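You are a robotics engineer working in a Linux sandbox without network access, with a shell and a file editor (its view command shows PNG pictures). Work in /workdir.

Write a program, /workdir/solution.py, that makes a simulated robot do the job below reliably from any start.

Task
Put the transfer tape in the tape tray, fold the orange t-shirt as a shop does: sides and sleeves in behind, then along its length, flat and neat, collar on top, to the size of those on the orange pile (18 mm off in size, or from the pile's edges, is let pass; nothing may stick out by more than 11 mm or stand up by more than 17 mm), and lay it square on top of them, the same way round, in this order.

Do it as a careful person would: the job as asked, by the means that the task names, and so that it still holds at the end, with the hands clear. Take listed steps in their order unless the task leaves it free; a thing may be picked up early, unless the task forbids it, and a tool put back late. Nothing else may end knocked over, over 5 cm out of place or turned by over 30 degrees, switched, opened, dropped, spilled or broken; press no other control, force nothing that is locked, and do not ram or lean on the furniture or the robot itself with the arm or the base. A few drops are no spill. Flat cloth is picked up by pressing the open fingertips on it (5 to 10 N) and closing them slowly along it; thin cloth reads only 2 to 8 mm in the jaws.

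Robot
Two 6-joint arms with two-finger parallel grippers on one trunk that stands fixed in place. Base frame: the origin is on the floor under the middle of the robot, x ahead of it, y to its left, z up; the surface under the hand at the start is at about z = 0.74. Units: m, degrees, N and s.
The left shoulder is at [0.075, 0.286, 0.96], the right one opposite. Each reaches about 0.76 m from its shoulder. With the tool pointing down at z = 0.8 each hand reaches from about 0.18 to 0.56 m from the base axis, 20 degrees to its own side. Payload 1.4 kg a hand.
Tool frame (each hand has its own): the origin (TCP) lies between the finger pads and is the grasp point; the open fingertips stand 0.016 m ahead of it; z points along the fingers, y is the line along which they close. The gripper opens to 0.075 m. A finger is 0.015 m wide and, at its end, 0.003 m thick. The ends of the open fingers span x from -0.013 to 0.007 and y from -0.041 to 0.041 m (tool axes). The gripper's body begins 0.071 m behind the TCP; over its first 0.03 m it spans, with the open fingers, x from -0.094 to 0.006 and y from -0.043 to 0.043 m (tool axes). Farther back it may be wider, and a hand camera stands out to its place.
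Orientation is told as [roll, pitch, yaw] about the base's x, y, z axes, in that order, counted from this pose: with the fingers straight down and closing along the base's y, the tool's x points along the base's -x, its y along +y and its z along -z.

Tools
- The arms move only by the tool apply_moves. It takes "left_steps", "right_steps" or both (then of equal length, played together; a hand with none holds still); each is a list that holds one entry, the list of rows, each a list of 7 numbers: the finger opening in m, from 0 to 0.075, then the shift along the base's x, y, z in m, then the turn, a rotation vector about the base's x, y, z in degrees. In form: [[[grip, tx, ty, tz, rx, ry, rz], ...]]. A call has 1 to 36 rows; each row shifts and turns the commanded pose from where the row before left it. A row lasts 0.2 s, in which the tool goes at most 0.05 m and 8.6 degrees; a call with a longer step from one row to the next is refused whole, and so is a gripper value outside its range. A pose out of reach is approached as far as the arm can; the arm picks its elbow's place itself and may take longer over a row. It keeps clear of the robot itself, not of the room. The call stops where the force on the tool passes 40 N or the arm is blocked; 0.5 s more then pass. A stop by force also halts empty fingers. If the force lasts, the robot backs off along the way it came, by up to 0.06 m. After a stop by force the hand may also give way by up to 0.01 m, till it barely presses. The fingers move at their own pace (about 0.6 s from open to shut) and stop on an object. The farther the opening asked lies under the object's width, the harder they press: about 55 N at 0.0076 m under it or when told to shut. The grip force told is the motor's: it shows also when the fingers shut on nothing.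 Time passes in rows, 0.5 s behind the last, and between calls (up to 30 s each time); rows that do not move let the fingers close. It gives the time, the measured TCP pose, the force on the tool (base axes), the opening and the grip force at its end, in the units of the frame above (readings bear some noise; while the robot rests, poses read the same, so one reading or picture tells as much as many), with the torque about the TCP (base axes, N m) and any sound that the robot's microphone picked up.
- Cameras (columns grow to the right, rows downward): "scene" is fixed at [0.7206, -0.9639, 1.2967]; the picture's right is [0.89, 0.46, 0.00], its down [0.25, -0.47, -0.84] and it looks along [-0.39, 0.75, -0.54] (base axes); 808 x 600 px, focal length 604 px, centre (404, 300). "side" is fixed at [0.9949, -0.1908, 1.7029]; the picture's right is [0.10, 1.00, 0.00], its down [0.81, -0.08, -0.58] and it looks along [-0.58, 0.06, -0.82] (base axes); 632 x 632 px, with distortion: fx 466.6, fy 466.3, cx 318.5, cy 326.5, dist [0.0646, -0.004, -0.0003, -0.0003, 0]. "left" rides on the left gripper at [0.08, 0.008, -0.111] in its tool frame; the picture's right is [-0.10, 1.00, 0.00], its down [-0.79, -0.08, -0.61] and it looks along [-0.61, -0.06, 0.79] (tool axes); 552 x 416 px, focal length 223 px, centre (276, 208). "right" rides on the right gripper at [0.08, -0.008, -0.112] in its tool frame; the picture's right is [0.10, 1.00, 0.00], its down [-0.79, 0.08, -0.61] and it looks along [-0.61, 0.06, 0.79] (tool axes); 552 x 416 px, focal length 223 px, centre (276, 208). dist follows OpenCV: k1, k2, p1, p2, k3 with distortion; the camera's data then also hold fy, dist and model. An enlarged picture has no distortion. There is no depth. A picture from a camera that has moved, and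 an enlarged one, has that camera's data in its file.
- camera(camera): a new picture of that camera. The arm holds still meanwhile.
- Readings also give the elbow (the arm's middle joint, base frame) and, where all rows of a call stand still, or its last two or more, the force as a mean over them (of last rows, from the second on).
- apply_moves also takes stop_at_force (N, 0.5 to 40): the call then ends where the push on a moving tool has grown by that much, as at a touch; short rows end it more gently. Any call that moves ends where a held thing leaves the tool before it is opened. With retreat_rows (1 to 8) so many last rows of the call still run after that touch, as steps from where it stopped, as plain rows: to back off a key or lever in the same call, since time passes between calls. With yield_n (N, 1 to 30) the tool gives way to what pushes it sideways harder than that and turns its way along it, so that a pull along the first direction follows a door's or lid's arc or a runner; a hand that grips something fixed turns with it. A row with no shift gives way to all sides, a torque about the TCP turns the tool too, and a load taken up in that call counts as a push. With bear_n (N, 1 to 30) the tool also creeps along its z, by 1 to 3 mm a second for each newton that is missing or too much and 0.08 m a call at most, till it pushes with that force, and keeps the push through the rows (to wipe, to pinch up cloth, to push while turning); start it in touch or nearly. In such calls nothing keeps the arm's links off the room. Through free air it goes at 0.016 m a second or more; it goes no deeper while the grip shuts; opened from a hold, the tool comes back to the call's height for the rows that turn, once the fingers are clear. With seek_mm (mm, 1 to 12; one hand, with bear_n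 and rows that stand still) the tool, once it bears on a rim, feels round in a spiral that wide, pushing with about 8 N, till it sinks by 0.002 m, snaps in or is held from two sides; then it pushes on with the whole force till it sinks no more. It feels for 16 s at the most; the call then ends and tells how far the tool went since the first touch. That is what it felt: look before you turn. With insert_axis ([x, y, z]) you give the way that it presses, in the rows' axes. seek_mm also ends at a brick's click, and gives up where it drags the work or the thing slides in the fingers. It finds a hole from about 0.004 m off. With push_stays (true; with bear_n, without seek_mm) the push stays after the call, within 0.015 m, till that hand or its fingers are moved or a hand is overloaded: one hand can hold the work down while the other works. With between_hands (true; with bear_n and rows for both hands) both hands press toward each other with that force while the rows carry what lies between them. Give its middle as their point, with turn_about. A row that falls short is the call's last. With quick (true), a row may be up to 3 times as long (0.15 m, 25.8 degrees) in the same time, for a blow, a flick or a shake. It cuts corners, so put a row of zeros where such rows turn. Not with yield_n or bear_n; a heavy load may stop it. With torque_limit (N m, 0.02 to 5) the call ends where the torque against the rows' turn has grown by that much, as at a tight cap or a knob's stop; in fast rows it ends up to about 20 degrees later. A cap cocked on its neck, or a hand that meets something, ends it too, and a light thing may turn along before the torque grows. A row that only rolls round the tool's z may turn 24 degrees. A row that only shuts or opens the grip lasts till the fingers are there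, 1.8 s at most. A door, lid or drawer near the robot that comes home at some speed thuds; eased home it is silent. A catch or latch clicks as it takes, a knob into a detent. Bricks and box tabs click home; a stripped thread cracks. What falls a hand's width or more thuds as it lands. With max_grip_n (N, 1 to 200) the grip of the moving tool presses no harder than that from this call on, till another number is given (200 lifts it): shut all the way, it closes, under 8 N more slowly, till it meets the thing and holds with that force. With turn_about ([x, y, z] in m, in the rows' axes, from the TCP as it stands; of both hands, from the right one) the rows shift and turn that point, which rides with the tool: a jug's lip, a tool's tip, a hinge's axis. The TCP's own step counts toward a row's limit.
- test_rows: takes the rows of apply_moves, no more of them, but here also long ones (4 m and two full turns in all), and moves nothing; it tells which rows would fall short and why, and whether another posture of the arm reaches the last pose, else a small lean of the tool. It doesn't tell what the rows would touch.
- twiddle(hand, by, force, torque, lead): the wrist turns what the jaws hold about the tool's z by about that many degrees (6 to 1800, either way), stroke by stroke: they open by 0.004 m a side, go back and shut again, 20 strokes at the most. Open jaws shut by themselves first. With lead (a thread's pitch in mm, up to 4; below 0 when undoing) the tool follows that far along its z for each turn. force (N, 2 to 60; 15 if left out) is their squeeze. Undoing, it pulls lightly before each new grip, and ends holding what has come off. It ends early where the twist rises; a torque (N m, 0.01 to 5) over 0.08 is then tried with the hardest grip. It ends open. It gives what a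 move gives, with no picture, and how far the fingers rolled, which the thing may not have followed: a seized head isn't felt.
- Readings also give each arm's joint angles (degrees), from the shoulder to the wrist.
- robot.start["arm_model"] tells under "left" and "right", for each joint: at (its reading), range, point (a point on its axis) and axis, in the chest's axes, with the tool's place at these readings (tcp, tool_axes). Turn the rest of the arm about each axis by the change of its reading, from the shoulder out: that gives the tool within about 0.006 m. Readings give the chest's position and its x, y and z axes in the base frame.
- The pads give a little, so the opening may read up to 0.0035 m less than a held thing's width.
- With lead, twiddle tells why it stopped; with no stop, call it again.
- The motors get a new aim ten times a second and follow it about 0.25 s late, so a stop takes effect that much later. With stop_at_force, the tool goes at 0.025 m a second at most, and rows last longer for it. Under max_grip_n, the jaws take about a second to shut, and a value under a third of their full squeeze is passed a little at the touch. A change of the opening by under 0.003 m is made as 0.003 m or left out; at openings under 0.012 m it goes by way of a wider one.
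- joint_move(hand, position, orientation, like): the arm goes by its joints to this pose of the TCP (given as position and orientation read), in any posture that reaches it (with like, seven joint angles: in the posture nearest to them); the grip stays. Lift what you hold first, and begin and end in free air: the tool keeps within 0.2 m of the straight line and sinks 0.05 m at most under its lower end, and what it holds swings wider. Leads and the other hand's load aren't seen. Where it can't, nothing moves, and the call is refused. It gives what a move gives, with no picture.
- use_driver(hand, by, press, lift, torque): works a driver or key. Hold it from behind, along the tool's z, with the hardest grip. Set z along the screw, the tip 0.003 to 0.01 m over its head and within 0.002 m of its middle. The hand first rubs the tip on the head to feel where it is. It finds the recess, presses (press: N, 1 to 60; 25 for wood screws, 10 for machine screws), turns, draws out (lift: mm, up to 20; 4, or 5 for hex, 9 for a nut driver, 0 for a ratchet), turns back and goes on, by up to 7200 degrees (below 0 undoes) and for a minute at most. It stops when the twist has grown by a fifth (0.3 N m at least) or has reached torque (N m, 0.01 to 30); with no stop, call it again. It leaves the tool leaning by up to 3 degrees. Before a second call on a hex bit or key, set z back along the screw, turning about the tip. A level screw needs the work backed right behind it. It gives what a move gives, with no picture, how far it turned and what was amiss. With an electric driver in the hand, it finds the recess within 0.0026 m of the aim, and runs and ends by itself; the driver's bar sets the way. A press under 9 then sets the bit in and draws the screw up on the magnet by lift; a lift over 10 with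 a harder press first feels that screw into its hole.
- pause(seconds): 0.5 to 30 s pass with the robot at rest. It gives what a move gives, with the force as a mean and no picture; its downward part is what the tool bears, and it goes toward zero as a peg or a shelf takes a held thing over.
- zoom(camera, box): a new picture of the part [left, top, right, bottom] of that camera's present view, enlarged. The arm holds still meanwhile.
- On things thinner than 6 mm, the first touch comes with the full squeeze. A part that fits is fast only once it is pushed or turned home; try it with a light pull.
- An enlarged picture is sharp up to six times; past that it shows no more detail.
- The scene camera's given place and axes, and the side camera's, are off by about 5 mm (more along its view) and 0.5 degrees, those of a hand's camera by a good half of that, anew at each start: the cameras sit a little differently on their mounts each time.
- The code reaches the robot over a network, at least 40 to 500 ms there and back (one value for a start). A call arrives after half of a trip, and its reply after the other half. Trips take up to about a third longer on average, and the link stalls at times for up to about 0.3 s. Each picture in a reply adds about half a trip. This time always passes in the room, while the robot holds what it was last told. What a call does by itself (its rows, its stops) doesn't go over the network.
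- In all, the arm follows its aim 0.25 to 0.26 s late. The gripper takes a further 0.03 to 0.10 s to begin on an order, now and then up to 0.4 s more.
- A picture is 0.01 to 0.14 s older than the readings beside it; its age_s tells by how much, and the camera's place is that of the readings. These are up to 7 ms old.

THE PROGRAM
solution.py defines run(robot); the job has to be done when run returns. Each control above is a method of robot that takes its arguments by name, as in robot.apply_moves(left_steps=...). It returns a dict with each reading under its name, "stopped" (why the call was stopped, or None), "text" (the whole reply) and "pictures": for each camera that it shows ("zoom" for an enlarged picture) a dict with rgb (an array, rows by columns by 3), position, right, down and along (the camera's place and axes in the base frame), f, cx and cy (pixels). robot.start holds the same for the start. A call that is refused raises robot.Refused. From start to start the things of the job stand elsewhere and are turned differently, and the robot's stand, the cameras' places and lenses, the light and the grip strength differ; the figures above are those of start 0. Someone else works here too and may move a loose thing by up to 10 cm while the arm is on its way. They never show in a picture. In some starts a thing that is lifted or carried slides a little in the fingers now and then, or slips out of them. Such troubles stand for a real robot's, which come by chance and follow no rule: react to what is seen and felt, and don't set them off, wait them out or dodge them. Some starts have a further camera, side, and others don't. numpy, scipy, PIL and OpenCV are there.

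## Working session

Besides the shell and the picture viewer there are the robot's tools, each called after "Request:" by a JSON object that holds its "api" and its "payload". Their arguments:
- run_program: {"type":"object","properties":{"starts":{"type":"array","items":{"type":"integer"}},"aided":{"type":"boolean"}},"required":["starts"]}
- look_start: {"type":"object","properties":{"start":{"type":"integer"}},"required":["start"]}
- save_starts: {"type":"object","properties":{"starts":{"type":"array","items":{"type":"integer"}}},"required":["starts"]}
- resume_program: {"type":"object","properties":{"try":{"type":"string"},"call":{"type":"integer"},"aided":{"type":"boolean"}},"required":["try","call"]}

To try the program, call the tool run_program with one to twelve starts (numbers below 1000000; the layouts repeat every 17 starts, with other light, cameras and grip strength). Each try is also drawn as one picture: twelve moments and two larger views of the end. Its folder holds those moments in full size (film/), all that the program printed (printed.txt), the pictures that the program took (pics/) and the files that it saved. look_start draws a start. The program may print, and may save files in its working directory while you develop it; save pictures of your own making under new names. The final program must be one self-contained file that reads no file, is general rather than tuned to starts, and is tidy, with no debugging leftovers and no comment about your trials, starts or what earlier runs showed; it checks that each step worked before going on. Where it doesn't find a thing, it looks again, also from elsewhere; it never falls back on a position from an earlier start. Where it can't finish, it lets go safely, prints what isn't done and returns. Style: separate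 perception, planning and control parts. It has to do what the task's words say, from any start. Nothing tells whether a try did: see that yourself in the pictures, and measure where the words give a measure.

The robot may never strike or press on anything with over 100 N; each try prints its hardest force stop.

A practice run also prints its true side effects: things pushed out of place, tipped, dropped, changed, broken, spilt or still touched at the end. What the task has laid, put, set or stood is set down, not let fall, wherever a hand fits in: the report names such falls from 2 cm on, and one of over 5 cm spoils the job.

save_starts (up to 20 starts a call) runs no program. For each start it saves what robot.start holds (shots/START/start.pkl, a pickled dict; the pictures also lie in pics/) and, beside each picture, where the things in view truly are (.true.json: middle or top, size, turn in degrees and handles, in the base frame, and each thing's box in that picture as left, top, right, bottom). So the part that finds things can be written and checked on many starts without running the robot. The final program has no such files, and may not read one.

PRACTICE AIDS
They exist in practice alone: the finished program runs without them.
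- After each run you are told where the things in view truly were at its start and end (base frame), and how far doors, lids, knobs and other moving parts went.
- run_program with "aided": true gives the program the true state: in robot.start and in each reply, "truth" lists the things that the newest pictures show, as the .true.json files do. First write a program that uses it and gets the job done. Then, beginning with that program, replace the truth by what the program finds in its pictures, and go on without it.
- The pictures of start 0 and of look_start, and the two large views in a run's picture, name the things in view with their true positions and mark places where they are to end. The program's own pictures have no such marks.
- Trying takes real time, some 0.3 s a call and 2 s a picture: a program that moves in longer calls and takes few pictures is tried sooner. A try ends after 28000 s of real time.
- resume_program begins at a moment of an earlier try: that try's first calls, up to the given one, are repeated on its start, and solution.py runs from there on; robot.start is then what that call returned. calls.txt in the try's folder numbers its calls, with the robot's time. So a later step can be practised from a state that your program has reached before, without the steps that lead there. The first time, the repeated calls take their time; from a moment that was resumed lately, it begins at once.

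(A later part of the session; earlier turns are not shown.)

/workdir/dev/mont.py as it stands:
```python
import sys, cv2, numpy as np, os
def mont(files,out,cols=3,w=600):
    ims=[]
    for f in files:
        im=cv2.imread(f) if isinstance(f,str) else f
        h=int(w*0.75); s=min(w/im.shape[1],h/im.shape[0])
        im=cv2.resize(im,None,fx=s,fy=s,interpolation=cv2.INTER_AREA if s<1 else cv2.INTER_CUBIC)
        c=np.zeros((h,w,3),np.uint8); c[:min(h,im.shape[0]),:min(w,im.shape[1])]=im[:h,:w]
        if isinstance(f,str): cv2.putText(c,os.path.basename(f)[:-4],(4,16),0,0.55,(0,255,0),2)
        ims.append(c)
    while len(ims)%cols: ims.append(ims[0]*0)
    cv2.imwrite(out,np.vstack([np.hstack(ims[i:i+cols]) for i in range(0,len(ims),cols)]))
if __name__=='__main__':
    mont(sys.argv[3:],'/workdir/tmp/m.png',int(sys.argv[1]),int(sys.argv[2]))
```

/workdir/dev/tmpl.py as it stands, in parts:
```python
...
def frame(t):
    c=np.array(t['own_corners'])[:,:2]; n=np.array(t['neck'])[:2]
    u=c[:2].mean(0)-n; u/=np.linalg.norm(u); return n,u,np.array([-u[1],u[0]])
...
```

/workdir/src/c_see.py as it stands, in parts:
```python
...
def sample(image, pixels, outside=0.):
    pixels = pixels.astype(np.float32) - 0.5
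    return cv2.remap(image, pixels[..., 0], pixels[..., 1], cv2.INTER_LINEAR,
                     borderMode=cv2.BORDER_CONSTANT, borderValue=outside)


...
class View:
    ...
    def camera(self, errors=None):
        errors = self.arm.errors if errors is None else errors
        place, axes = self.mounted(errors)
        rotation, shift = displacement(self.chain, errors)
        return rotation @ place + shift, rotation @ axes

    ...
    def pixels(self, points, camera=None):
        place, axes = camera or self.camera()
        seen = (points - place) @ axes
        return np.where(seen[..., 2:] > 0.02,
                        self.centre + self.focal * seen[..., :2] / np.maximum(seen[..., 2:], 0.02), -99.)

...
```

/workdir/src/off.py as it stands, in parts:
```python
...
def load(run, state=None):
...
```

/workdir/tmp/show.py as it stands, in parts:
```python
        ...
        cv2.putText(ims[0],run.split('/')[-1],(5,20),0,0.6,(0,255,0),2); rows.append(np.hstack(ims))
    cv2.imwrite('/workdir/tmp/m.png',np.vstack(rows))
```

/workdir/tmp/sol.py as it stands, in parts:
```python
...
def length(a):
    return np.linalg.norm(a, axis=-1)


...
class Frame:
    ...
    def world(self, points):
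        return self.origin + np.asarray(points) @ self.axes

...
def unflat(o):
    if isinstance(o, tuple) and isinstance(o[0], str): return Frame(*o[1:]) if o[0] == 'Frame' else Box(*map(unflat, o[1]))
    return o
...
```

View /workdir/tmp/m1.png

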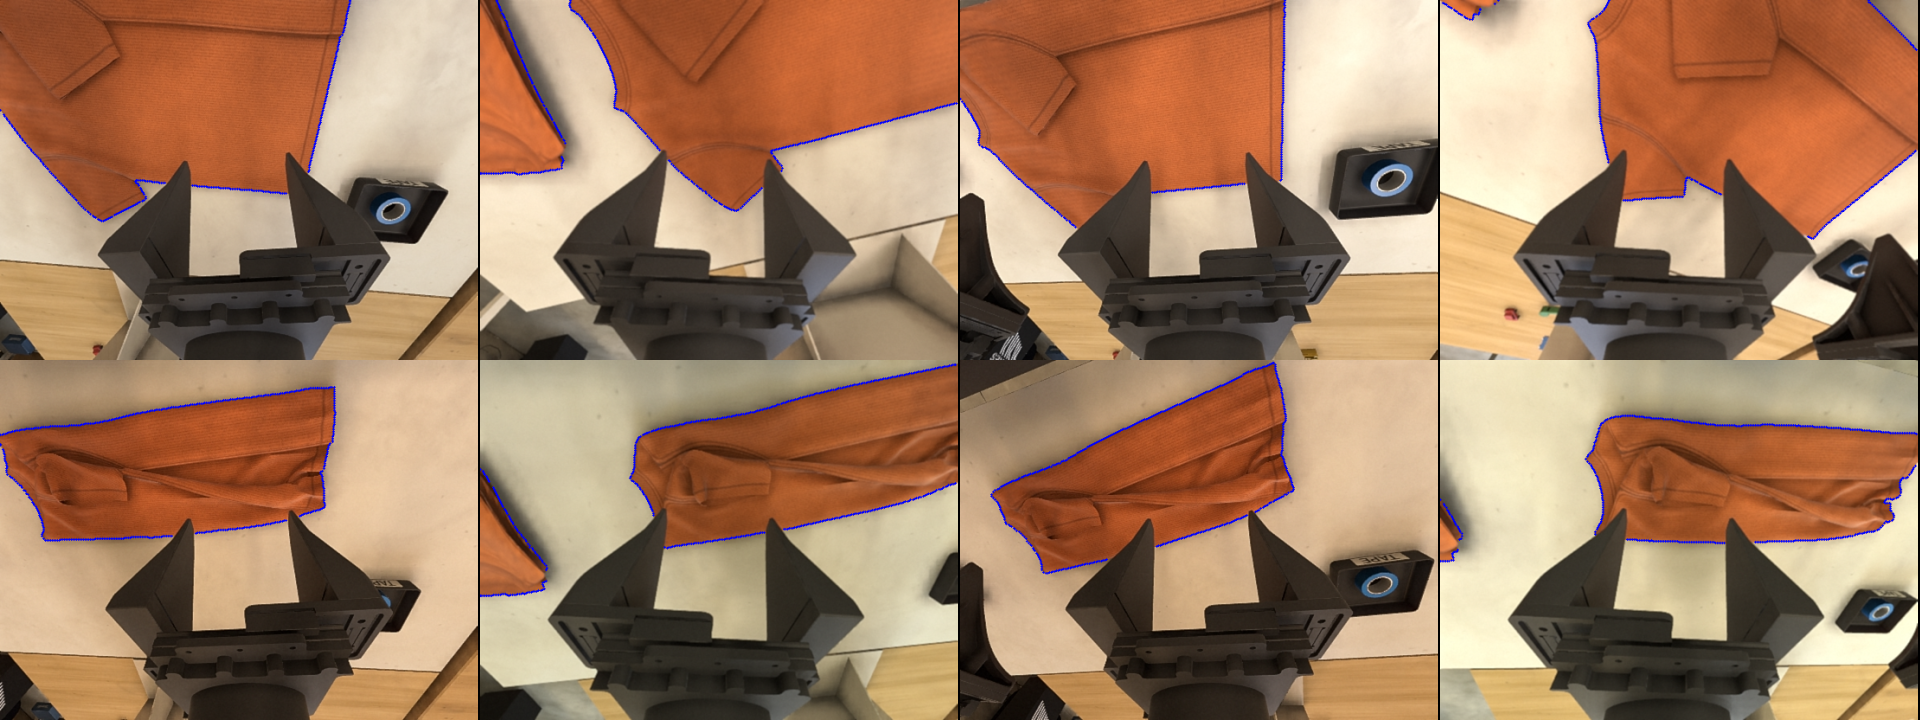

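```bash
cd /workdir; cat >> src/off.py <<'EOF'
def ortho(views,frame,box,z=0.75,cell=0.0009):
    """best-view mosaic, u to the right, v up"""
    G=np.dstack(np.meshgrid(np.arange(box[0],box[1],cell),np.arange(box[3],box[2],-cell))); P=frame.world(G); P[...,2]=z
    out=np.zeros(P.shape,np.uint8); best=np.full(P.shape[:2],9.)
    for v in views:
        px=v.pixels(P); im=sample(v.rgb[:,:,::-1].copy(),px); c=v.camera()[0]
        bad=cv2.dilate((sample(v.dark.astype(np.float32),px,1.)>0.5).astype(np.uint8)&(px[...,1]>165),np.ones((9,9)))>0
        bad|=(px.min(-1)<2)|(px[...,0]>550)|(px[...,1]>414)
        d=length(P-c)**2/(c[2]-z)+bad*3
        m=d<best; out[m]=im[m]; best[m]=d[m]
    return out
def state(run,tag):
    st=pickle.load(open(f'/workdir/runs/{run}/state_{tag}.pkl','rb')); st['state']={k:unflat(v) for k,v in st['state'].items()}; st['pile']=unflat(st['boxes'][0]); return st
def label(im,t): cv2.putText(im,str(t),(4,18),0,0.6,(0,160,0),2); return im
def grid(ims,cols,out='/workdir/tmp/m.png'):
    H=max(i.shape[0] for i in ims); W=max(i.shape[1] for i in ims)
    ims=[np.pad(i,((0,H-i.shape[0]),(0,W-i.shape[1]),(0,0))) for i in ims]
    while len(ims)%cols: ims.append(ims[0]*0)
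    cv2.imwrite(out,np.vstack([np.hstack(ims[i:i+cols]) for i in range(0,len(ims),cols)]))
EOF
cat > tmp/t6.py <<'EOF'
import sys; sys.path.insert(0,'/workdir/src')
from off import *
ims=[]
for s in range(300,312):
    if s==305: continue
    run=f'027_start{s}'; arms,views=load(run); st=state(run,'fold_second_side')
    V=[v for v in views if v.call>st['calls']][:4]
    ims.append(label(ortho(V,st['state']['shirt'],(-0.04,0.52,-0.14,0.14)),s))
grid(ims,3)
EOF
python3 tmp/t6.py; for s in 300 310 301; do sed -n '/^flipped/,/CHECKPOINT/p' runs/027_start$s/log.txt | tail -n +3| cut -c1-200; done
```

```text
   plan (np.float64(0.013143241431923247), array([0., 0., 0., 4., 0., 0.]))
   over [0.6 1.1 9. ] [-2.8 -1.2  8.9]
   bear [ 2.5 -0.2  0.5] [-1.5 -0.8  0.9]
   shut [1.3 1.8 0.6] [-1.4 -1.   1.1] [0.0025, 0.0036]
   lift [-0.9  3.   5.4] [-6.2 -3.2  6.4] [0.0025, 0.0036]
   carried [ 2.2 -4.1  4.7] [6.3 6.3 6.4] [0.0025, 0.0036]
== CHECKPOINT fold_second_side call 148 t=224 rt=822
   plan (np.float64(0.04207393591093567), array([0., 0., 0., 9., 0., 0.]))
   over [-1.3  0.3  9.4] [-4.  -2.4  6.5]
   bear [ 0.2 -1.2 -1.1] [-1.7 -1.3  3. ]
   shut [ 0.7  0.6 -1.1] [ 1.6 -0.1  2.6] [0.0033, 0.0013]
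   lift [-3.   1.7  5.1] [ 1.1 -0.7 12.9] [0.0033, 0.0]
   NOTE 139 ["right hand out of reach, approached as far as the arm can: row 2 (row 2: the arm can't take that pose from this posture; short by 0.023 m and 0.0 degrees)"]
   plan (np.float64(0.027951144793092464), array([0., 0., 0., 6., 0., 0.]))
   over [-0.1  1.   8.9] [-8.4 -2.3  3.6]
   bear [ 1.  -0.1 -1.1] [-4.8 -1.   2. ]
   shut [ 2.   0.3 -0.8] [-1.5 -1.   1.8] [0.0026, 0.0019]
   lift [-1.1  2.3  5. ] [-8.3 -2.8  4.2] [0.0025, 0.0019]
   carried [ 2.4 -5.6  4.2] [8.  8.5 6.7] [0.0025, 0.0019]
== CHECKPOINT fold_second_side call 153 t=220 rt=846
   plan (np.float64(0.04751184987611401), array([ 0.,  0.,  0., 10.,  0.,  0.]))
   over [-0.2  0.5  9.4] [-1.8  0.2  7.7]
   bear [ 1.2  0.3 -1.8] [ 1.3 -0.3  3. ]
   shut [ 0.5  0.8 -1.9] [ 1.1 -0.6  2.9] [0.0031, 0.0025]
   lift [-1.8  2.   4.7] [-2.  -1.4  7.4] [0.0031, 0.0025]
   carried [ 1.9 -0.8  4.9] [3.  2.7 5.5] [0.0031, 0.0025]
== CHECKPOINT fold_second_side call 146 t=276 rt=886
```

View /workdir/tmp/m.png

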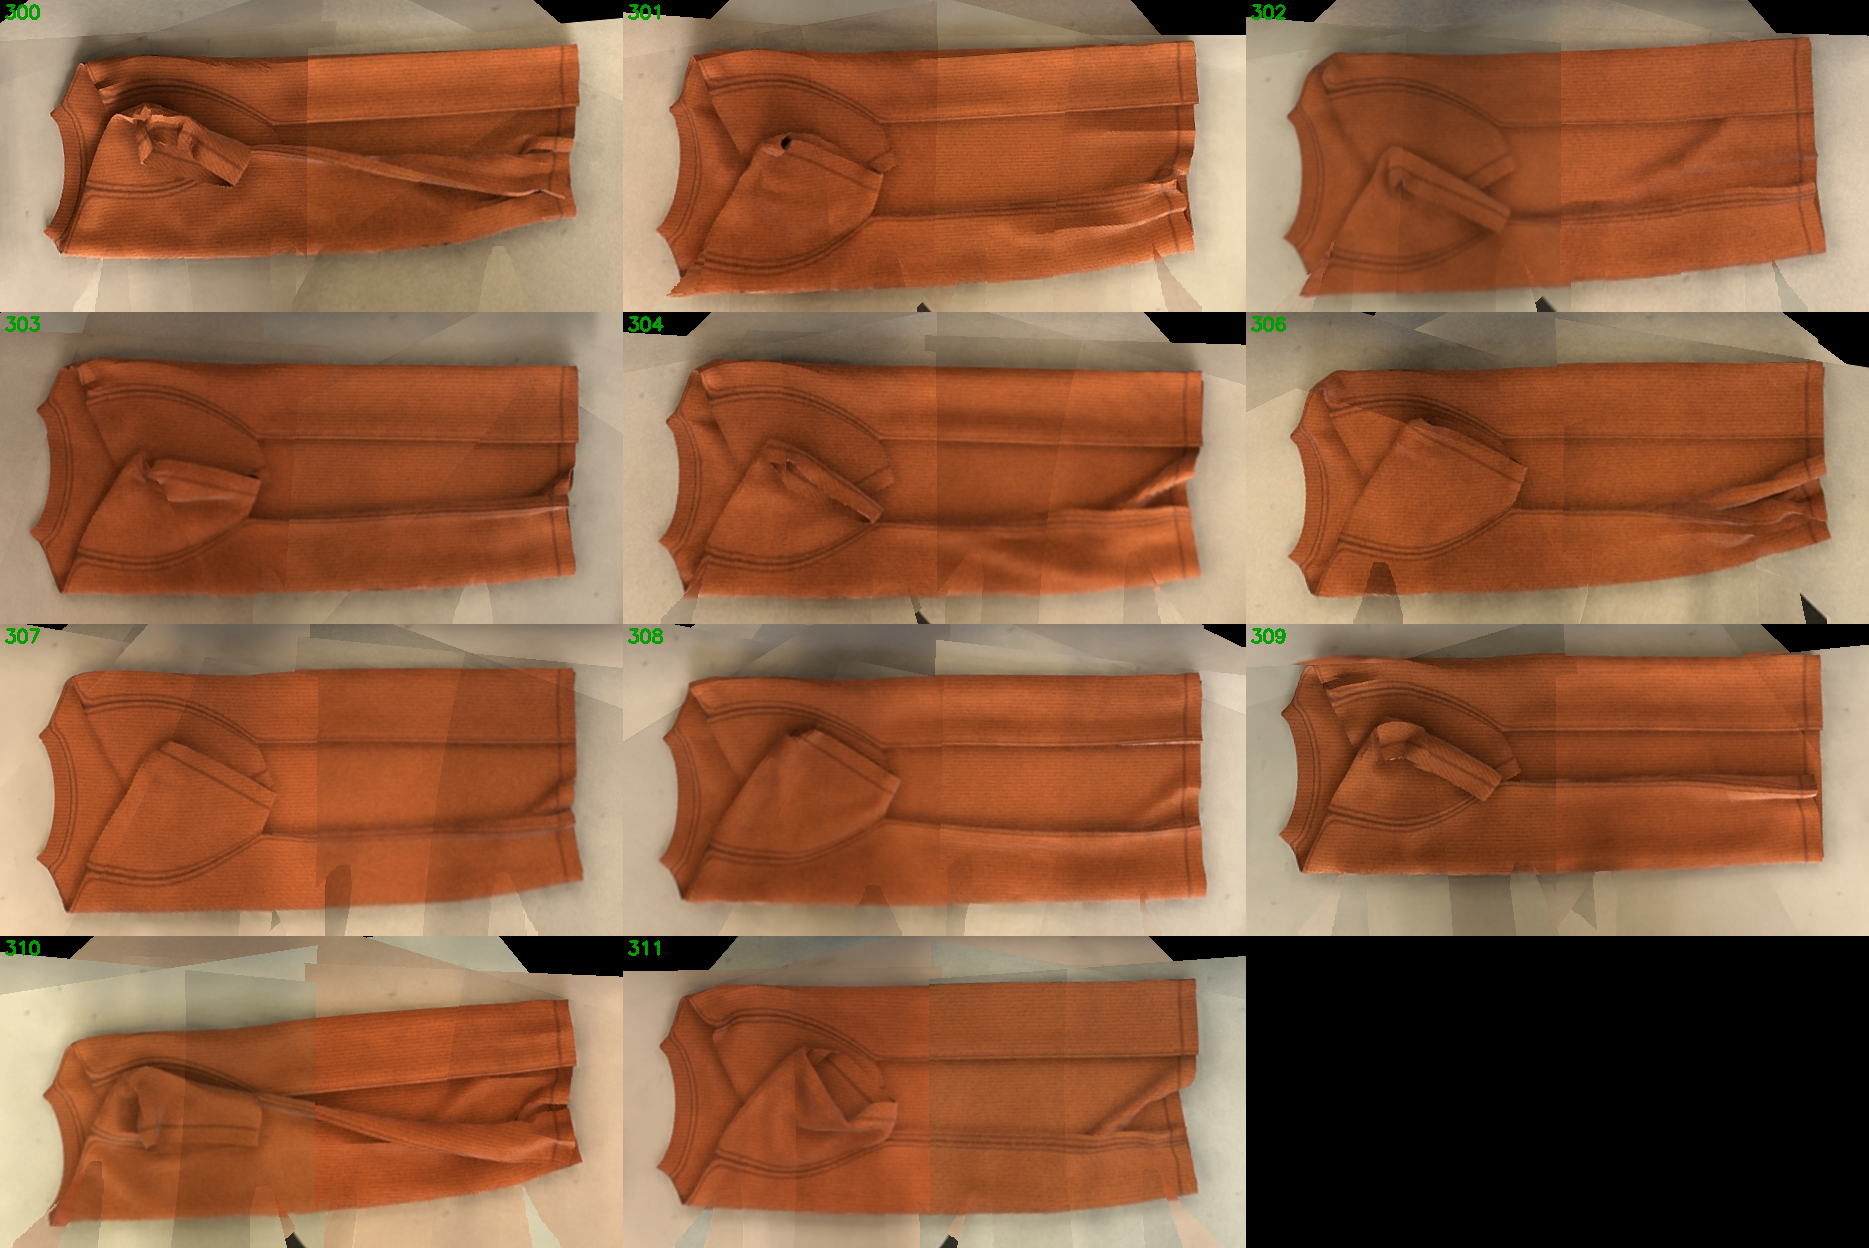

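```bash
cd /workdir; for f in e9 e10 e11 e12 e13 e14 e15; do echo "--- $f"; cut -c1-220 dev/$f.py | head -30; done; ls runs/020_start41; cat runs/020_start41/log.txt | grep -E "PIC|local" | cut -c1-330; grep -A1 "^packet" runs/027_start30[29]/log.txt | cut -c1-300
```

```text
--- e9
def run(robot):
    m = Motion(robot); h = 'right'
    r = robot.camera(camera='scene'); t = shirt_truth(r)
    p = np.array([0.439, -0.358, 0.75]); R = tool(-10, 25)
    m.go({h: [tcp(p + 0.1 * UP, R), tcp(np.r_[p[:2], 0.747], R)]}, grip={h: 0.075})
    m.send({h: [[0.0, 0, 0, 0, 0, 0, 0]]}, max_grip_n=15); m.say('tape', [h])
    R = tool(-40, 25)
    m.go({h: [tcp(p + 0.1 * UP, R), tcp([0.52, -0.66, 0.82], R), tcp([0.52, -0.66, 0.749], R)]}, speed=0.2)
    m.send({h: [[0.075, 0, 0, 0, 0, 0, 0]]}, max_grip_n=200)
    m.go({h: [tcp([0.48, -0.62, 0.85], R), tcp([0.4, -0.3, 0.88], tool(0))]}, speed=0.2)
    n, u, v = strip_frame(t)
    h0 = np.degrees(np.arctan2(-u[1], -u[0])); mid = n + 0.232 * u
    paths = fold_path(mid, h0, (0.34, -0.18), 58)
    P, f = fit_leans(paths, level=[0]); log(mid, h0, f, fit_leans.x.round(0))
    m.go({h: [(P[h][0][0] + 0.06 * UP, P[h][0][1])] for h in HANDS}, speed=0.2, grip={h: 0.04 for h in HANDS})
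    pinch(m, {h: paths[h][0][0] for h in HANDS}, {h: P[h][0][1] for h in HANDS}, 0.04, 8, step=0.014, insert_axis=[0, 0, -1])
    snap(robot, 'pinched', mid)
    m.go({h: P[h][1:7] for h in HANDS}, speed=0.1); m.say('hang')
    snap(robot, 'hang', [0.47, 0.03, 0.88])
    m.go({h: P[h][7:10] for h in HANDS}, speed=0.1); m.say('laying')
    snap(robot, 'laying', [0.43, -0.03, 0.82])
    m.go({h: P[h][10:] for h in HANDS}, speed=0.1); m.say('laid')
    m.send({'left': [[0.025, 0, 0, 0, 0, 0, 0]]})
    p, R = m.pose('left')
    m.go({'left': [(p - 0.05 * R[:, 2] + 0.02 * dir3(58 + 90), R), tcp([0.3, 0.38, 0.88], tool(-50, 0))]}, speed=0.15)
    snap(robot, 'packet', [0.4, -0.08, 0.76], 0.35)
--- e10
HALF = 0.055; LEAN = 33; ROLL = 0; FORCE = 11
def run(robot):
    m = Motion(robot)
    r = robot.camera(camera='scene'); t = shirt_truth(r)
    n, u, v = strip_frame(t); yaw = np.degrees(np.arctan2(-u[1], -u[0])); mid = n + 0.232 * u
    local(t, mid, yaw)
    S = {'left': 1, 'right': -1}
    def hold(h, centre, yaw, tilt=0, roll=0):
        Q = turn(UP, yaw)
        return tcp(np.asarray(centre) + S[h] * HALF * Q[:, 1], Q @ turn([0, 1, 0], -tilt) @ tool(-90 * S[h], LEAN + roll))
    m.go({h: [hold(h, mid + 0.06 * UP, yaw)] for h in S}, speed=0.2, grip={h: 0.04 for h in S})
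    pinch(m, {h: mid - S[h] * HALF * v for h in S}, {h: hold(h, mid, yaw)[1] for h in S}, 0.04, FORCE, step=0.014, insert_axis=[0, 0, -1])
    local(snap(robot, 'pinched', mid), mid, yaw)
    d = dir3(yaw); end = mid - 0.12 * d; H = 0.27; run = 0.25
    m.go({h: [hold(h, mid + 0.12 * UP, yaw, 5, ROLL), hold(h, mid + 0.24 * UP + 0.05 * d, yaw, 20, ROLL), hold(h, end + run * d + H * UP, yaw, 30, ROLL)] for h in S}, speed=0.1)
    m.say('hang')
    local(snap(robot, 'hang', end + run * d + 0.12 * UP), mid, yaw)
    way = [(0.1, 0.9), (0.3, 0.76), (0.55, 0.54), (0.8, 0.27), (1, 0.05)]
    P = {h: [hold(h, end + (1 - s) * run * d + z * H * UP, yaw, 30 - 10 * s, ROLL * (1 - s)) for s, z in way] for h in S}
    m.go({h: P[h][:3] for h in S}, speed=0.1)
    local(snap(robot, 'laying', end + 0.12 * d + 0.05 * UP), mid, yaw)
    m.go({h: P[h][3:] for h in S}, speed=0.1)
    m.say('laid')
    m.send({h: [[0.025, 0, 0, 0, 0, 0, 0]] for h in S})
    m.go({h: [tcp(m.tip(h) - 0.05 * m.pose(h)[1][:, 2], m.pose(h)[1])] for h in S}, speed=0.1)
    park(m)
    local(snap(robot, 'packet', end + 0.12 * d, 0.35), mid, yaw)
--- e11
HALF = 0.07; LEAN = 30; ROLL = 0; FORCE = 11
def run(robot):
    m = Motion(robot)
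    r = robot.camera(camera='scene'); t = shirt_truth(r)
    n, u, v = strip_frame(t); yaw = np.degrees(np.arctan2(-u[1], -u[0])); mid = n + 0.232 * u
    local(t, mid, yaw)
    S = {'left': 1, 'right': -1}
    def hold(h, centre, yaw, tilt=0, roll=0):
        Q = turn(UP, yaw)
        return tcp(np.asarray(centre) + S[h] * HALF * Q[:, 1], Q @ turn([0, 1, 0], -tilt) @ tool(-90 * S[h], LEAN + roll))
    m.go({h: [hold(h, mid + 0.06 * UP, yaw)] for h in S}, speed=0.2, grip={h: 0.04 for h in S})
    pinch(m, {h: mid - S[h] * HALF * v for h in S}, {h: hold(h, mid, yaw)[1] for h in S}, 0.04, FORCE, step=0.014, insert_axis=[0, 0, -1])
    local(snap(robot, 'pinched', mid), mid, yaw)
    d = dir3(yaw); end = mid - 0.17 * d
    def W(way): return {h: [hold(h, mid + a * d + z * UP, yaw, tilt) for a, z, tilt in way] for h in S}
    m.go(W([(0.01, 0.04, 0), (0.06, 0.12, 10), (0.11, 0.17, 20)]), speed=0.1)
    local(snap(robot, 'up', mid + 0.1 * d + 0.08 * UP), mid, yaw)
    m.go(W([(0.03, 0.175, 20), (-0.03, 0.16, 20)]), speed=0.1)
    local(snap(robot, 'over', mid + 0.0 * d + 0.08 * UP), mid, yaw)
    m.go(W([(-0.1, 0.11, 15)]), speed=0.1)
    local(snap(robot, 'laying', mid + 0.0 * d + 0.05 * UP), mid, yaw)
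    m.go(W([(-0.15, 0.05, 10), (-0.17, 0.013, 10)]), speed=0.1)
    m.say('laid')
    m.send({h: [[0.025, 0, 0, 0, 0, 0, 0]] for h in S})
    m.go({h: [tcp(m.tip(h) - 0.05 * m.pose(h)[1][:, 2], m.pose(h)[1])] for h in S}, speed=0.1)
    park(m)
    local(snap(robot, 'packet', end + 0.12 * d, 0.35), mid, yaw)
--- e12
def run(robot):
    m = Motion(robot); h = 'right'; m.grip[h] = 0
    pc = np.array([0.32, -0.545]); ph = 8; T = 0.2; off = 41
    g = m.tip(h)[:2]; a0 = 58 + off - 180; a1 = ph + off - 180
    P0 = g - T * dirv(a0)
    e = pc - 0.112 * dirv(ph) - 0.095 * dirv(ph + 90); P1 = e - T * dirv(a1)
    L = np.linalg.norm(P1 - P0)
    P, A = bez([P0, P0 + 0.3 * L * dirv(a0), P1 - 0.45 * L * dirv(a1), P1], 20)
    H = P + T * np.array([dirv(a) for a in A]); s = np.r_[0, np.cumsum(np.linalg.norm(np.diff(H, axis=0), axis=1))]
    z = np.interp(s, [0, 0.08, s[-1] - 0.08, s[-1]], [0.765, 0.835, 0.845, 0.797])
    Q, f = fit_leans({h: [(np.r_[p, zz], tool(a + 180 - off - 90)) for p, a, zz in zip(H, A, z)]}); path = Q[h]
    log(f, np.c_[H, A, z].round(3))
    for i, (k0, k1) in enumerate([(1, 7), (7, 12), (12, 16), (16, 20)]):
        m.go({h: path[k0:k1]}, speed=0.09); m.say('drag', [h])
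        local(snap(robot, 'drag%d' % i, np.r_[P[k1 - 1] + 0.05 * dirv(A[k1 - 1]), 0.79], 0.4), pc, ph)
    m.send({h: [[0.03, 0, 0, 0, 0, 0, 0]]})
    pa = np.r_[dirv(ph), 0]
    m.go({h: [tcp(m.tip(h) + 0.1 * UP, m.pose(h)[1]), tcp([0.35, -0.15, 0.92], tool(0))]}, speed=0.15)
    local(snap(robot, 'done', np.r_[pc, 0.79], 0.35), pc, ph)
--- e13
VAR = {7: dict(), 3: dict(arch=0.35), 14: dict(arch=0.8), 16: dict(opening=0.04), 0: dict(inset=0.02), 12: dict(inset=0.008)}
def run(robot):
    m = Motion(robot)
    var = VAR[which(robot)]; log(var)
    r = robot.start; t = shirt_truth(r)
    n, u, v = frame_of(t); y0 = (n + 0.25 * u)[1]
    hand = P3([0.36, 0.0])
    carry_tape(m, 'right', thing(r, 'transfer tape')['centre'], hand, 0.751)
    r2 = robot.camera(camera='side')
    carry_tape(m, 'left', thing(r2, 'transfer tape')['centre'], thing(r, 'tape tray')['centre'], 0.752)
    yc = min(y0 + 0.06, 0.09)
    spin_ccw(m, (n, u, v), (0.385, yc))
    t = snap(robot, 'spun', [0.385, yc, Z0], 0.6)
    flip_fold(m, robot, frame_of(t), endy=yc)
    t = snap(robot, 'flipped', [0.42, yc, Z0], 0.55); local(t, [0.27, yc], 0)
    fold_over(m, robot, t, (P3([0.265, yc]), dir3(0)), **var)
    t = snap(robot, 'strip', [0.37, yc, Z0], 0.5); local(t, [0.27, yc], 0)
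--- e14
VAR = {7: ({}, {}), 3: (dict(bow=0.1), dict(arch=0.8)), 14: (dict(bow=-0.08), dict(hemaxis='y')), 24: (dict(speed=0.24), dict(endpitch=15)),
       0: (dict(endlean=20), dict(opening=0.018, inset=0.008)), 12: (dict(hangx=0.65), dict(arch=0.3)), 41: (dict(top=0.36), dict(endz=0.04)), 58: (dict(us=(0.04, 0.465)), dict(opening=0.035, inset=0.017))}
def run(robot):
    m = Motion(robot)
    v1, v2 = VAR[which(robot)]; log(v1, v2)
    r = robot.start; t = shirt_truth(r)
    n, u, v = frame_of(t); y0 = (n + 0.25 * u)[1]
    park(m)
    yc = min(y0 + 0.06, 0.06)
    spin_ccw(m, (n, u, v), (0.385, yc), target=-84)
    t = snap(robot, 'spun', [0.385, yc, Z0], 0.6)
    flip_fold(m, robot, frame_of(t), endy=yc, **v1)
    t = snap(robot, 'flipped', [0.42, yc, Z0], 0.55); local(t, [0.26, yc], 0)
    o, a = fold_over(m, robot, t, **v2)
    t = snap(robot, 'strip', [0.37, yc, Z0], 0.5); local(t, o, a)
--- e15
def run(robot):
    m = Motion(robot)
    t = snap(robot, 'strip', [0.37, 0, Z0], 0.5)
    top, hem, u, v = strip_of(t); c = (top['left'] + top['right']) / 2
    th = 40
    slide(m, dict(right=c + 0.04 * u, left=c + 0.40 * u), c, th - heading(u), (0.33, -0.06), dict(right=0, left=0))
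    t = snap(robot, 'spun2', [0.5, 0.1, Z0], 0.5)
    c, a = collar_fold(m, robot, t, fold_at=-0.02)
    t = snap(robot, 'packet', c + 0.12 * dir3(a), 0.33, ('scene', 'side')); local(t, c, a)
calls.txt
film
film.png
log.txt
pics
printed.txt
solution.py
z01_strip_0.jpg
z02_spun2_0.jpg
z03_rpinch_left.jpg
z03_rpinch_right.jpg
z04_rtop_0.jpg
z04_rtop_1.jpg
z05_rover_0.jpg
z05_rover_1.jpg
z06_rfar_0.jpg
z06_rfar_1.jpg
z07_rlaid_0.jpg
z08_packet_0.jpg
z08_packet_1.jpg
  PIC strip {'corners': [[0.527, -0.265, 0.752], [0.5, 0.184, 0.745], [0.278, 0.184, 0.757], [0.31, -0.282, 0.757]], 'own_corners': [[0.382, -0.28, 0.742], [0.483, -0.267, 0.742], [0.393, 0.093, 0.741], [0.403, 0.09, 0.747]], 'neck': [0.369, 0.196, 0.742], 'top_z': 0.765}
  PIC spun2 {'corners': [[0.7, 0.034, 0.743], [0.265, 0.073, 0.745], [0.247, -0.143, 0.756], [0.699, -0.165, 0.745]], 'own_corners': [[0.705, -0.115, 0.752], [0.696, -0.007, 0.742], [0.347, -0.034, 0.741], [0.351, -0.024, 0.745]], 'neck': [0.243, -0.054, 0.742], 'top_z': 0.766}
  PIC rtop {'corners': [[0.328, -0.117, 0.75], [0.335, 0.09, 0.742], [0.186, 0.067, 1.014], [0.206, -0.187, 0.965]], 'own_corners': [[0.311, -0.059, 0.741], [0.292, 0.061, 0.742], [0.227, -0.002, 1.04], [0.221, -0.194, 0.962]], 'neck': [0.191, -0.044, 1.102], 'top_z': 1.154}
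  PIC rover {'corners': [[0.493, 0.09, 0.793], [0.441, 0.097, 0.744], [0.434, -0.211, 0.947], [0.476, -0.2, 0.961]], 'own_corners': [[0.396, -0.106, 0.742], [0.441, 0.097, 0.744], [0.461, -0.012, 1.036], [0.452, -0.215, 0.969]], 'neck': [0.43, -0.056, 1.09], 'top_z': 1.152}
  PIC rfar {'corners': [[0.72, 0.081, 0.767], [0.566, 0.1, 0.746], [0.495, -0.123, 0.752], [0.695, -0.228, 0.818]], 'own_corners': [[0.496, -0.122, 0.742], [0.597, 0.114, 0.744], [0.693, -0.022, 0.884], [0.695, -0.228, 0.818]], 'neck': [0.667, -0.067, 0.931], 'top_z': 0.999}
  PIC rlaid {'corners': [[0.697, 0.082, 0.748], [0.429, 0.056, 0.762], [0.431, -0.165, 0.753], [0.59, -0.246, 0.745]], 'own_corners': [[0.477, -0.112, 0.742], [0.588, 0.116, 0.749], [0.528, -0.008, 0.744], [0.574, -0.251, 0.748]], 'neck': [0.417, -0.054, 0.742], 'top_z': 0.778}
  PIC packet {'corners': [[0.697, 0.082, 0.748], [0.419, 0.061, 0.745], [0.434, -0.164, 0.756], [0.59, -0.246, 0.745]], 'own_corners': [[0.477, -0.112, 0.742], [0.588, 0.116, 0.749], [0.528, -0.008, 0.744], [0.574, -0.251, 0.748]], 'neck': [0.417, -0.054, 0.742], 'top_z': 0.779}
     local {'corners': [[432, 147, 8], [156, 107, 5], [186, -116, 16], [348, -188, 5]], 'own_corners': [[226, -62, 2], [321, 173, 9], [270, 46, 4], [332, -194, 8]], 'neck': [162, -8, 2]} 0.779
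runs/027_start302/log.txt:packet [ 0.3748 -0.1277  0.742 ] 54.15941386355351 (np.float64(0.25708268329931316), np.float64(0.2495105612797911), np.float64(0.766))
runs/027_start302/log.txt-   TRUTH  {'corners': [[117, -97, 24], [95, 107, 2], [-125, 99, 30], [-102, -122, 12]], 'own_corners': [[99, 37, 8], [100, -44, 12], [29, -59, 9], [-13, 46, 9]], 'neck': [[110, 8, 10]]} 0.776
--
runs/027_start302/log.txt:packet [ 0.5042 -0.1552  0.742 ] 54.19501041934262 (np.float64(0.2550785183171803), np.float64(0.24953232731689837), np.float64(0.758))
runs/027_start302/log.txt-   TRUTH  {'corners': [[118, -98, 26], [97, 106, 2], [-122, 97, 29], [-100, -123, 11]], 'own_corners': [[103, 35, 8], [102, -46, 11], [32, -62, 9], [-9, 44, 8]], 'neck': [[115, 5, 10]]} 0.776
--
runs/027_start309/log.txt:packet [ 0.3682 -0.0821  0.742 ] 152.82465083796956 (np.float64(0.2160330423615801), np.float64(0.22511552903846277), np.float64(0.77))
runs/027_start309/log.txt-   TRUTH  {'corners': [[-104, -102, 4], [91, -112, 7], [104, 98, 10], [-95, 98, 8]], 'own_corners': [[23, -108, 11], [-27, -98, 16], [31, -30, 13], [-46, -47, 15]], 'neck': [[-18, -54, 28]]} 0.796
--
runs/027_start309/log.txt:packet [ 0.4183 -0.0234  0.742 ] 66.06828269367293 (np.float64(0.21631150872536942), np.float64(0.22234332821308586), np.float64(0.7639999999999999))
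runs/027_start309/log.txt-   TRUTH  {'corners': [[95, -109, 8], [103, 99, 12], [-94, 97, 7], [-103, -103, 4]], 'own_corners': [[26, -107, 11], [-25, -98, 14], [32, -28, 13], [-46, -46, 15]], 'neck': [[-18, -57, 27]]} 0.8
```

```bash
cd /workdir; ls runs/018_start3 runs/017_start3; python3 - <<'EOF'
import sys,glob,cv2; sys.path.insert(0,'/workdir/dev')
from mont import mont
ims=[]
for f in sorted(glob.glob('/workdir/runs/01[78]_*/z*_strip_0.jpg')):
    im=cv2.imread(f); cv2.putText(im,f.split('/')[3],(5,40),0,1.2,(0,255,0),3); ims.append(im)
mont(ims,'/workdir/tmp/m.png',4,470)
EOF
grep -E "wiped|carried|shut" runs/025_start201/log.txt runs/026_start216/log.txt | cut -c1-260
```

```text
runs/017_start3:
calls.txt
film
film.png
log.txt
pics
printed.txt
solution.py
z01_spun_0.jpg
z01_spun_1.jpg
z02_hang_0.jpg
z02_hang_1.jpg
z03_flipped_0.jpg
z03_flipped_1.jpg
z04_opinch_0.jpg
z04_opinch_1.jpg
z05_olaid_0.jpg
z05_olaid_1.jpg
z06_strip_0.jpg
z06_strip_1.jpg

runs/018_start3:
calls.txt
film
film.png
log.txt
pics
printed.txt
solution.py
z01_spun_0.jpg
z02_flipped_0.jpg
z03_omid_0.jpg
z04_olaid_0.jpg
z05_strip_0.jpg
runs/025_start201/log.txt:   shut [2.3 0.8 0.4] [7.  6.6 4.7] [0.003, 0.0022]
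runs/025_start201/log.txt:   carried [ 0.3 -0.8  2. ] [-0.2 -2.5 -1.7] [0.0029, 0.0022]
runs/025_start201/log.txt:   carried [3.2 0.1 3.9] [-0.1  1.6  6. ] [0.0029, 0.0022]
runs/025_start201/log.txt:wiped     #151 t=209 rt=131 | l [0.3165 0.3564 0.7487] F[0.6, -0.4, 0.1] gap 20.0 | r [0.2384 0.0024 0.7515] F[-0.1, 0.3, 0.2] gap 20.2
runs/026_start216/log.txt:   shut [ 4.5 -0.  -2.1] [1.5 0.6 2.2] [0.0031, 0.0013]
runs/026_start216/log.txt:   shut [ 1.5  1.3 -2. ] [2.3 0.5 1.8] [0.0031, 0.0031]
runs/026_start216/log.txt:   carried [ 0.8 -1.1  3. ] [-0.5  0.8 -3.2] [0.0031, 0.0031]
runs/026_start216/log.txt:   carried [ 1.6 -0.5  2.6] [-0.1  2.6  2.9] [0.0031, 0.0031]
runs/026_start216/log.txt:wiped     #158 t=258 rt=286 | l [0.3155 0.1968 0.7524] F[0.4, 0.1, -1.2] gap 20.0 | r [ 0.2551 -0.1489  0.7569] F[-0.1, -0.1, 0.0] gap 20.0
```

View /workdir/tmp/m.png

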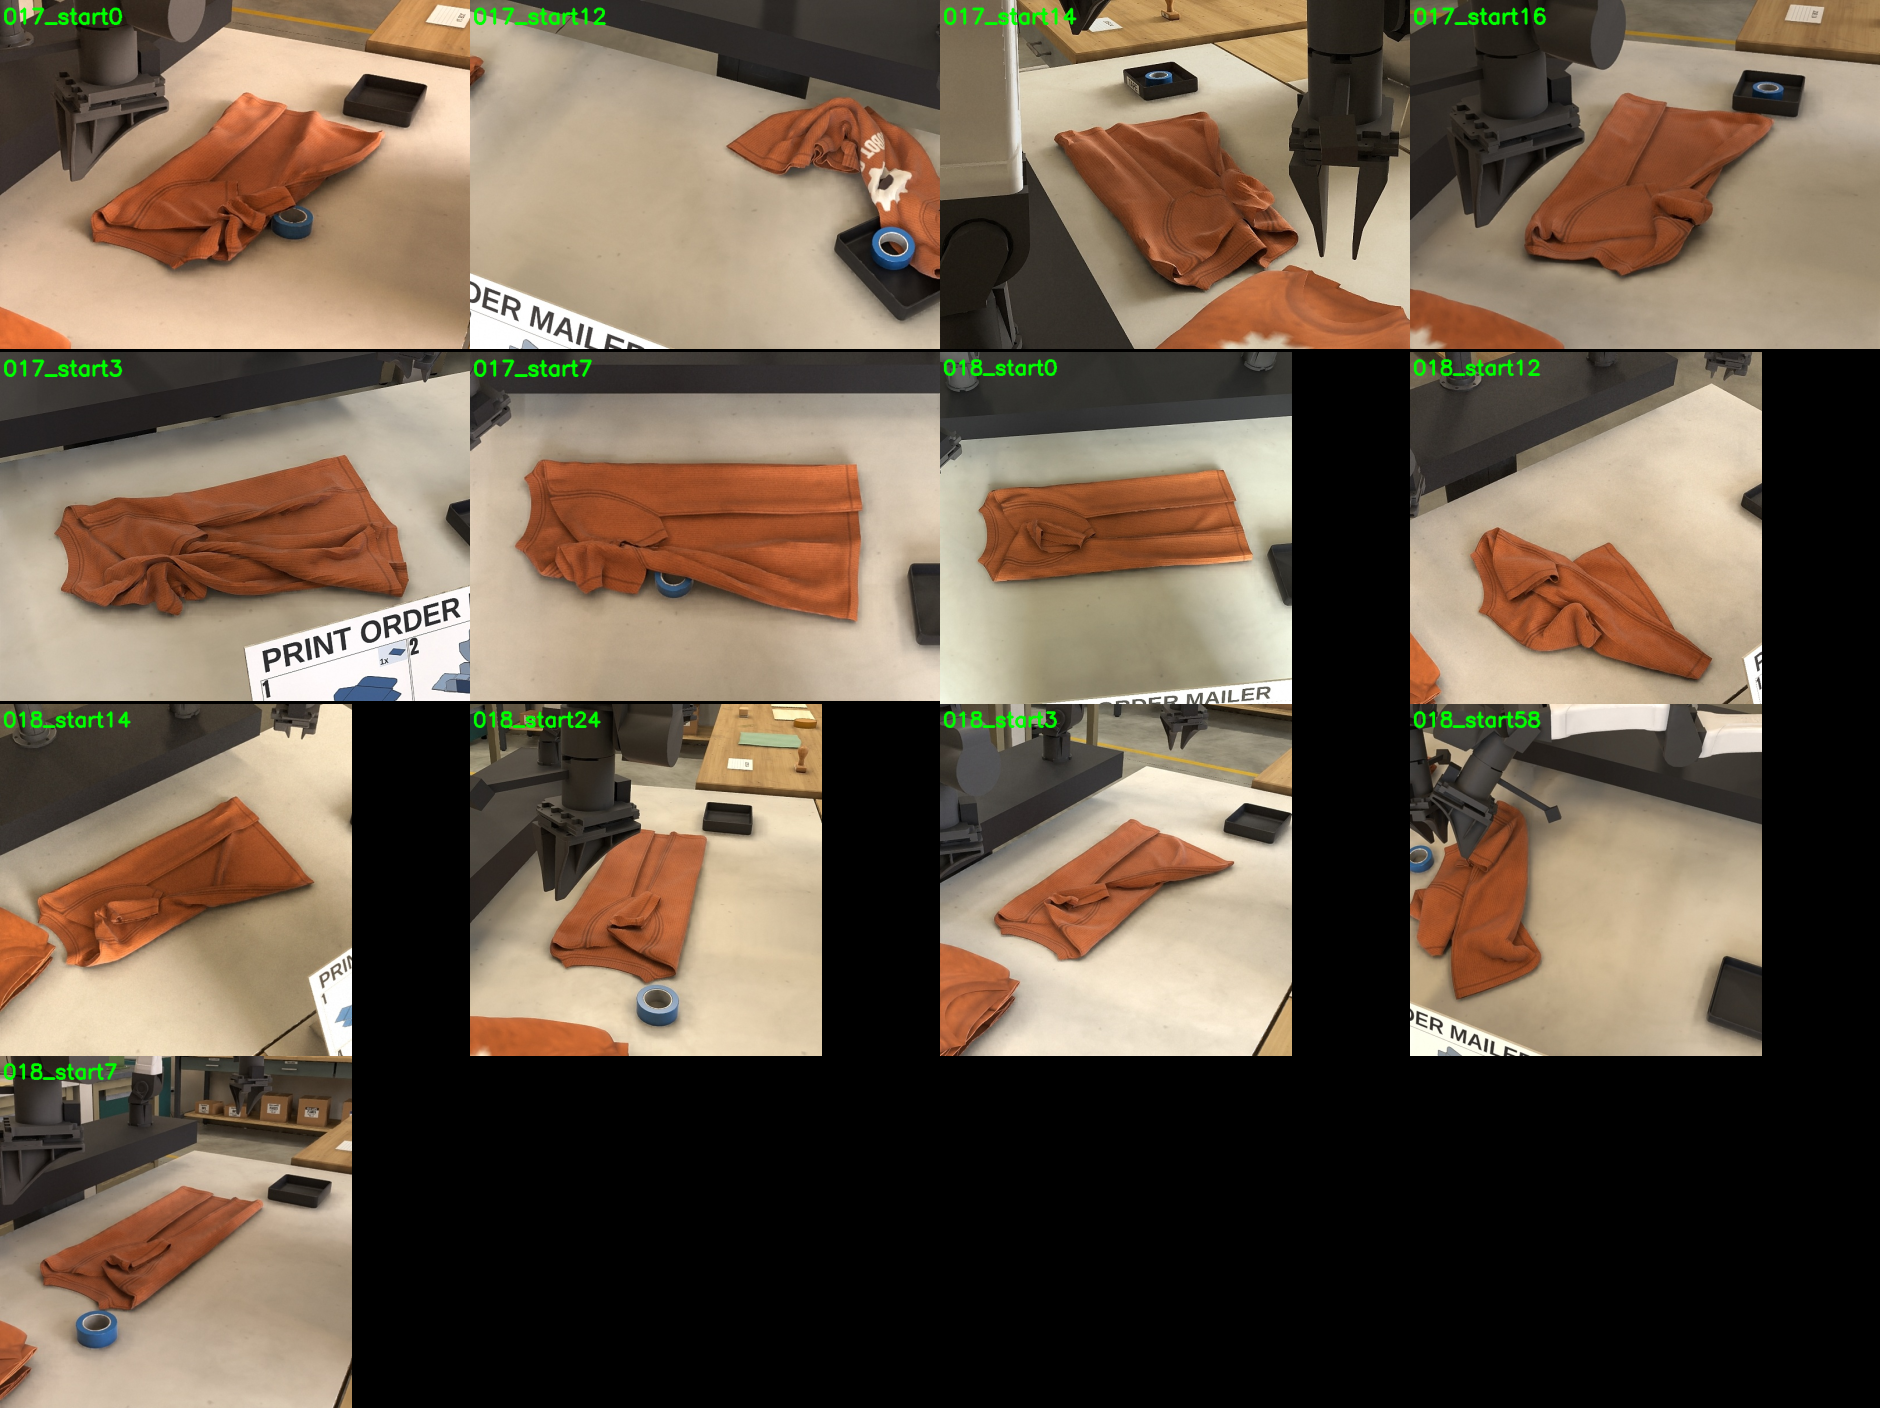

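```bash
cd /workdir; cat > tmp/t6.py <<'EOF'
import sys; sys.path.insert(0,'/workdir/src')
from off import *
ims=[]
for s in (201,204,210,212,216):
    run=f'024_start{s}'; arms,views=load(run); st=state(run,'fold_second_side')
    V=[v for v in views if v.call>st['calls']][:4]
    ims.append(label(ortho(V,st['state']['shirt'],(-0.04,0.52,-0.14,0.14)),s))
grid(ims,3)
EOF
python3 tmp/t6.py; for r in runs/027_*; do echo -n "$r "; sed -n '/^flipped/,/CHECKPOINT/p' $r/log.txt | grep -E "plan|shut" | sed -e 's/np.float64//; s/array//; s/  */ /g' | tr '\n' ' ' | cut -c1-300; echo; done
```

```text
runs/027_start300  plan ((0.013143241431923247), ([0., 0., 0., 4., 0., 0.]))  shut [1.3 1.8 0.6] [-1.4 -1. 1.1] [0.0025, 0.0036] 

runs/027_start301  plan ((0.04751184987611401), ([ 0., 0., 0., 10., 0., 0.]))  shut [ 0.5 0.8 -1.9] [ 1.1 -0.6 2.9] [0.0031, 0.0025] 

runs/027_start302  plan ((0.040558595341022574), ([0., 0., 0., 9., 0., 0.]))  shut [ 3.4 0.4 -1.7] [1.9 0.7 3.5] [0.0027, 0.0021] 

runs/027_start303  plan ((0.07174341857191235), ([ 0., 0., 0., 34., 6., 7.]))  shut [0.6 1.6 0.1] [5.4 4.4 4.9] [0.0034, 0.002] 

runs/027_start304  plan ((0.034464212533558136), ([0., 0., 0., 8., 0., 0.]))  shut [3.5 0.9 0.5] [1.9 0.5 0.6] [0.0032, 0.0029] 

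runs/027_start305 
runs/027_start306  plan ((0.0), ([0., 0., 0., 0., 0., 0.]))  shut [ 3.7 2.1 -0.4] [4. 0.1 0.9] [0.0031, 0.0023] 

runs/027_start307  plan ((0.06552406795745647), ([ 0., 0., 0., 12., 0., 1.]))  shut [-0.6 1.6 -1. ] [1.5 0.7 0.9] [0.0034, 0.0023] 

runs/027_start308  plan ((0.0), ([0., 0., 0., 0., 0., 0.]))  shut [ 1.2 0.1 -2. ] [ 3.7 -0.7 -1.1] [0.0034, 0.0022] 

runs/027_start309  plan ((0.06318317603276613), ([ 0., 0., 0., 18., 1., 2.]))  shut [0.8 1.3 1. ] [1.7 1.8 2. ] [0.0028, 0.0]  plan ((0.05665882065308825), ([ 0., 0., 0., 16., 1., 1.]))  shut [2.9 0.8 1.2] [0.6 1.5 1.6] [0.0028, 0.0028] 

runs/027_start310  plan ((0.04207393591093567), ([0., 0., 0., 9., 0., 0.]))  shut [ 0.7 0.6 -1.1] [ 1.6 -0.1 2.6] [0.0033, 0.0013]  plan ((0.027951144793092464), ([0., 0., 0., 6., 0., 0.]))  shut [ 2. 0.3 -0.8] [-1.5 -1. 1.8] [0.0026, 0.0019] 

runs/027_start311  plan ((0.05046787624157778), ([ 0., 0., 0., 14., 1., 1.]))  shut [3.1 0.5 0.6] [1.3 0.5 2.7] [0.0028, 0.0024] 
```

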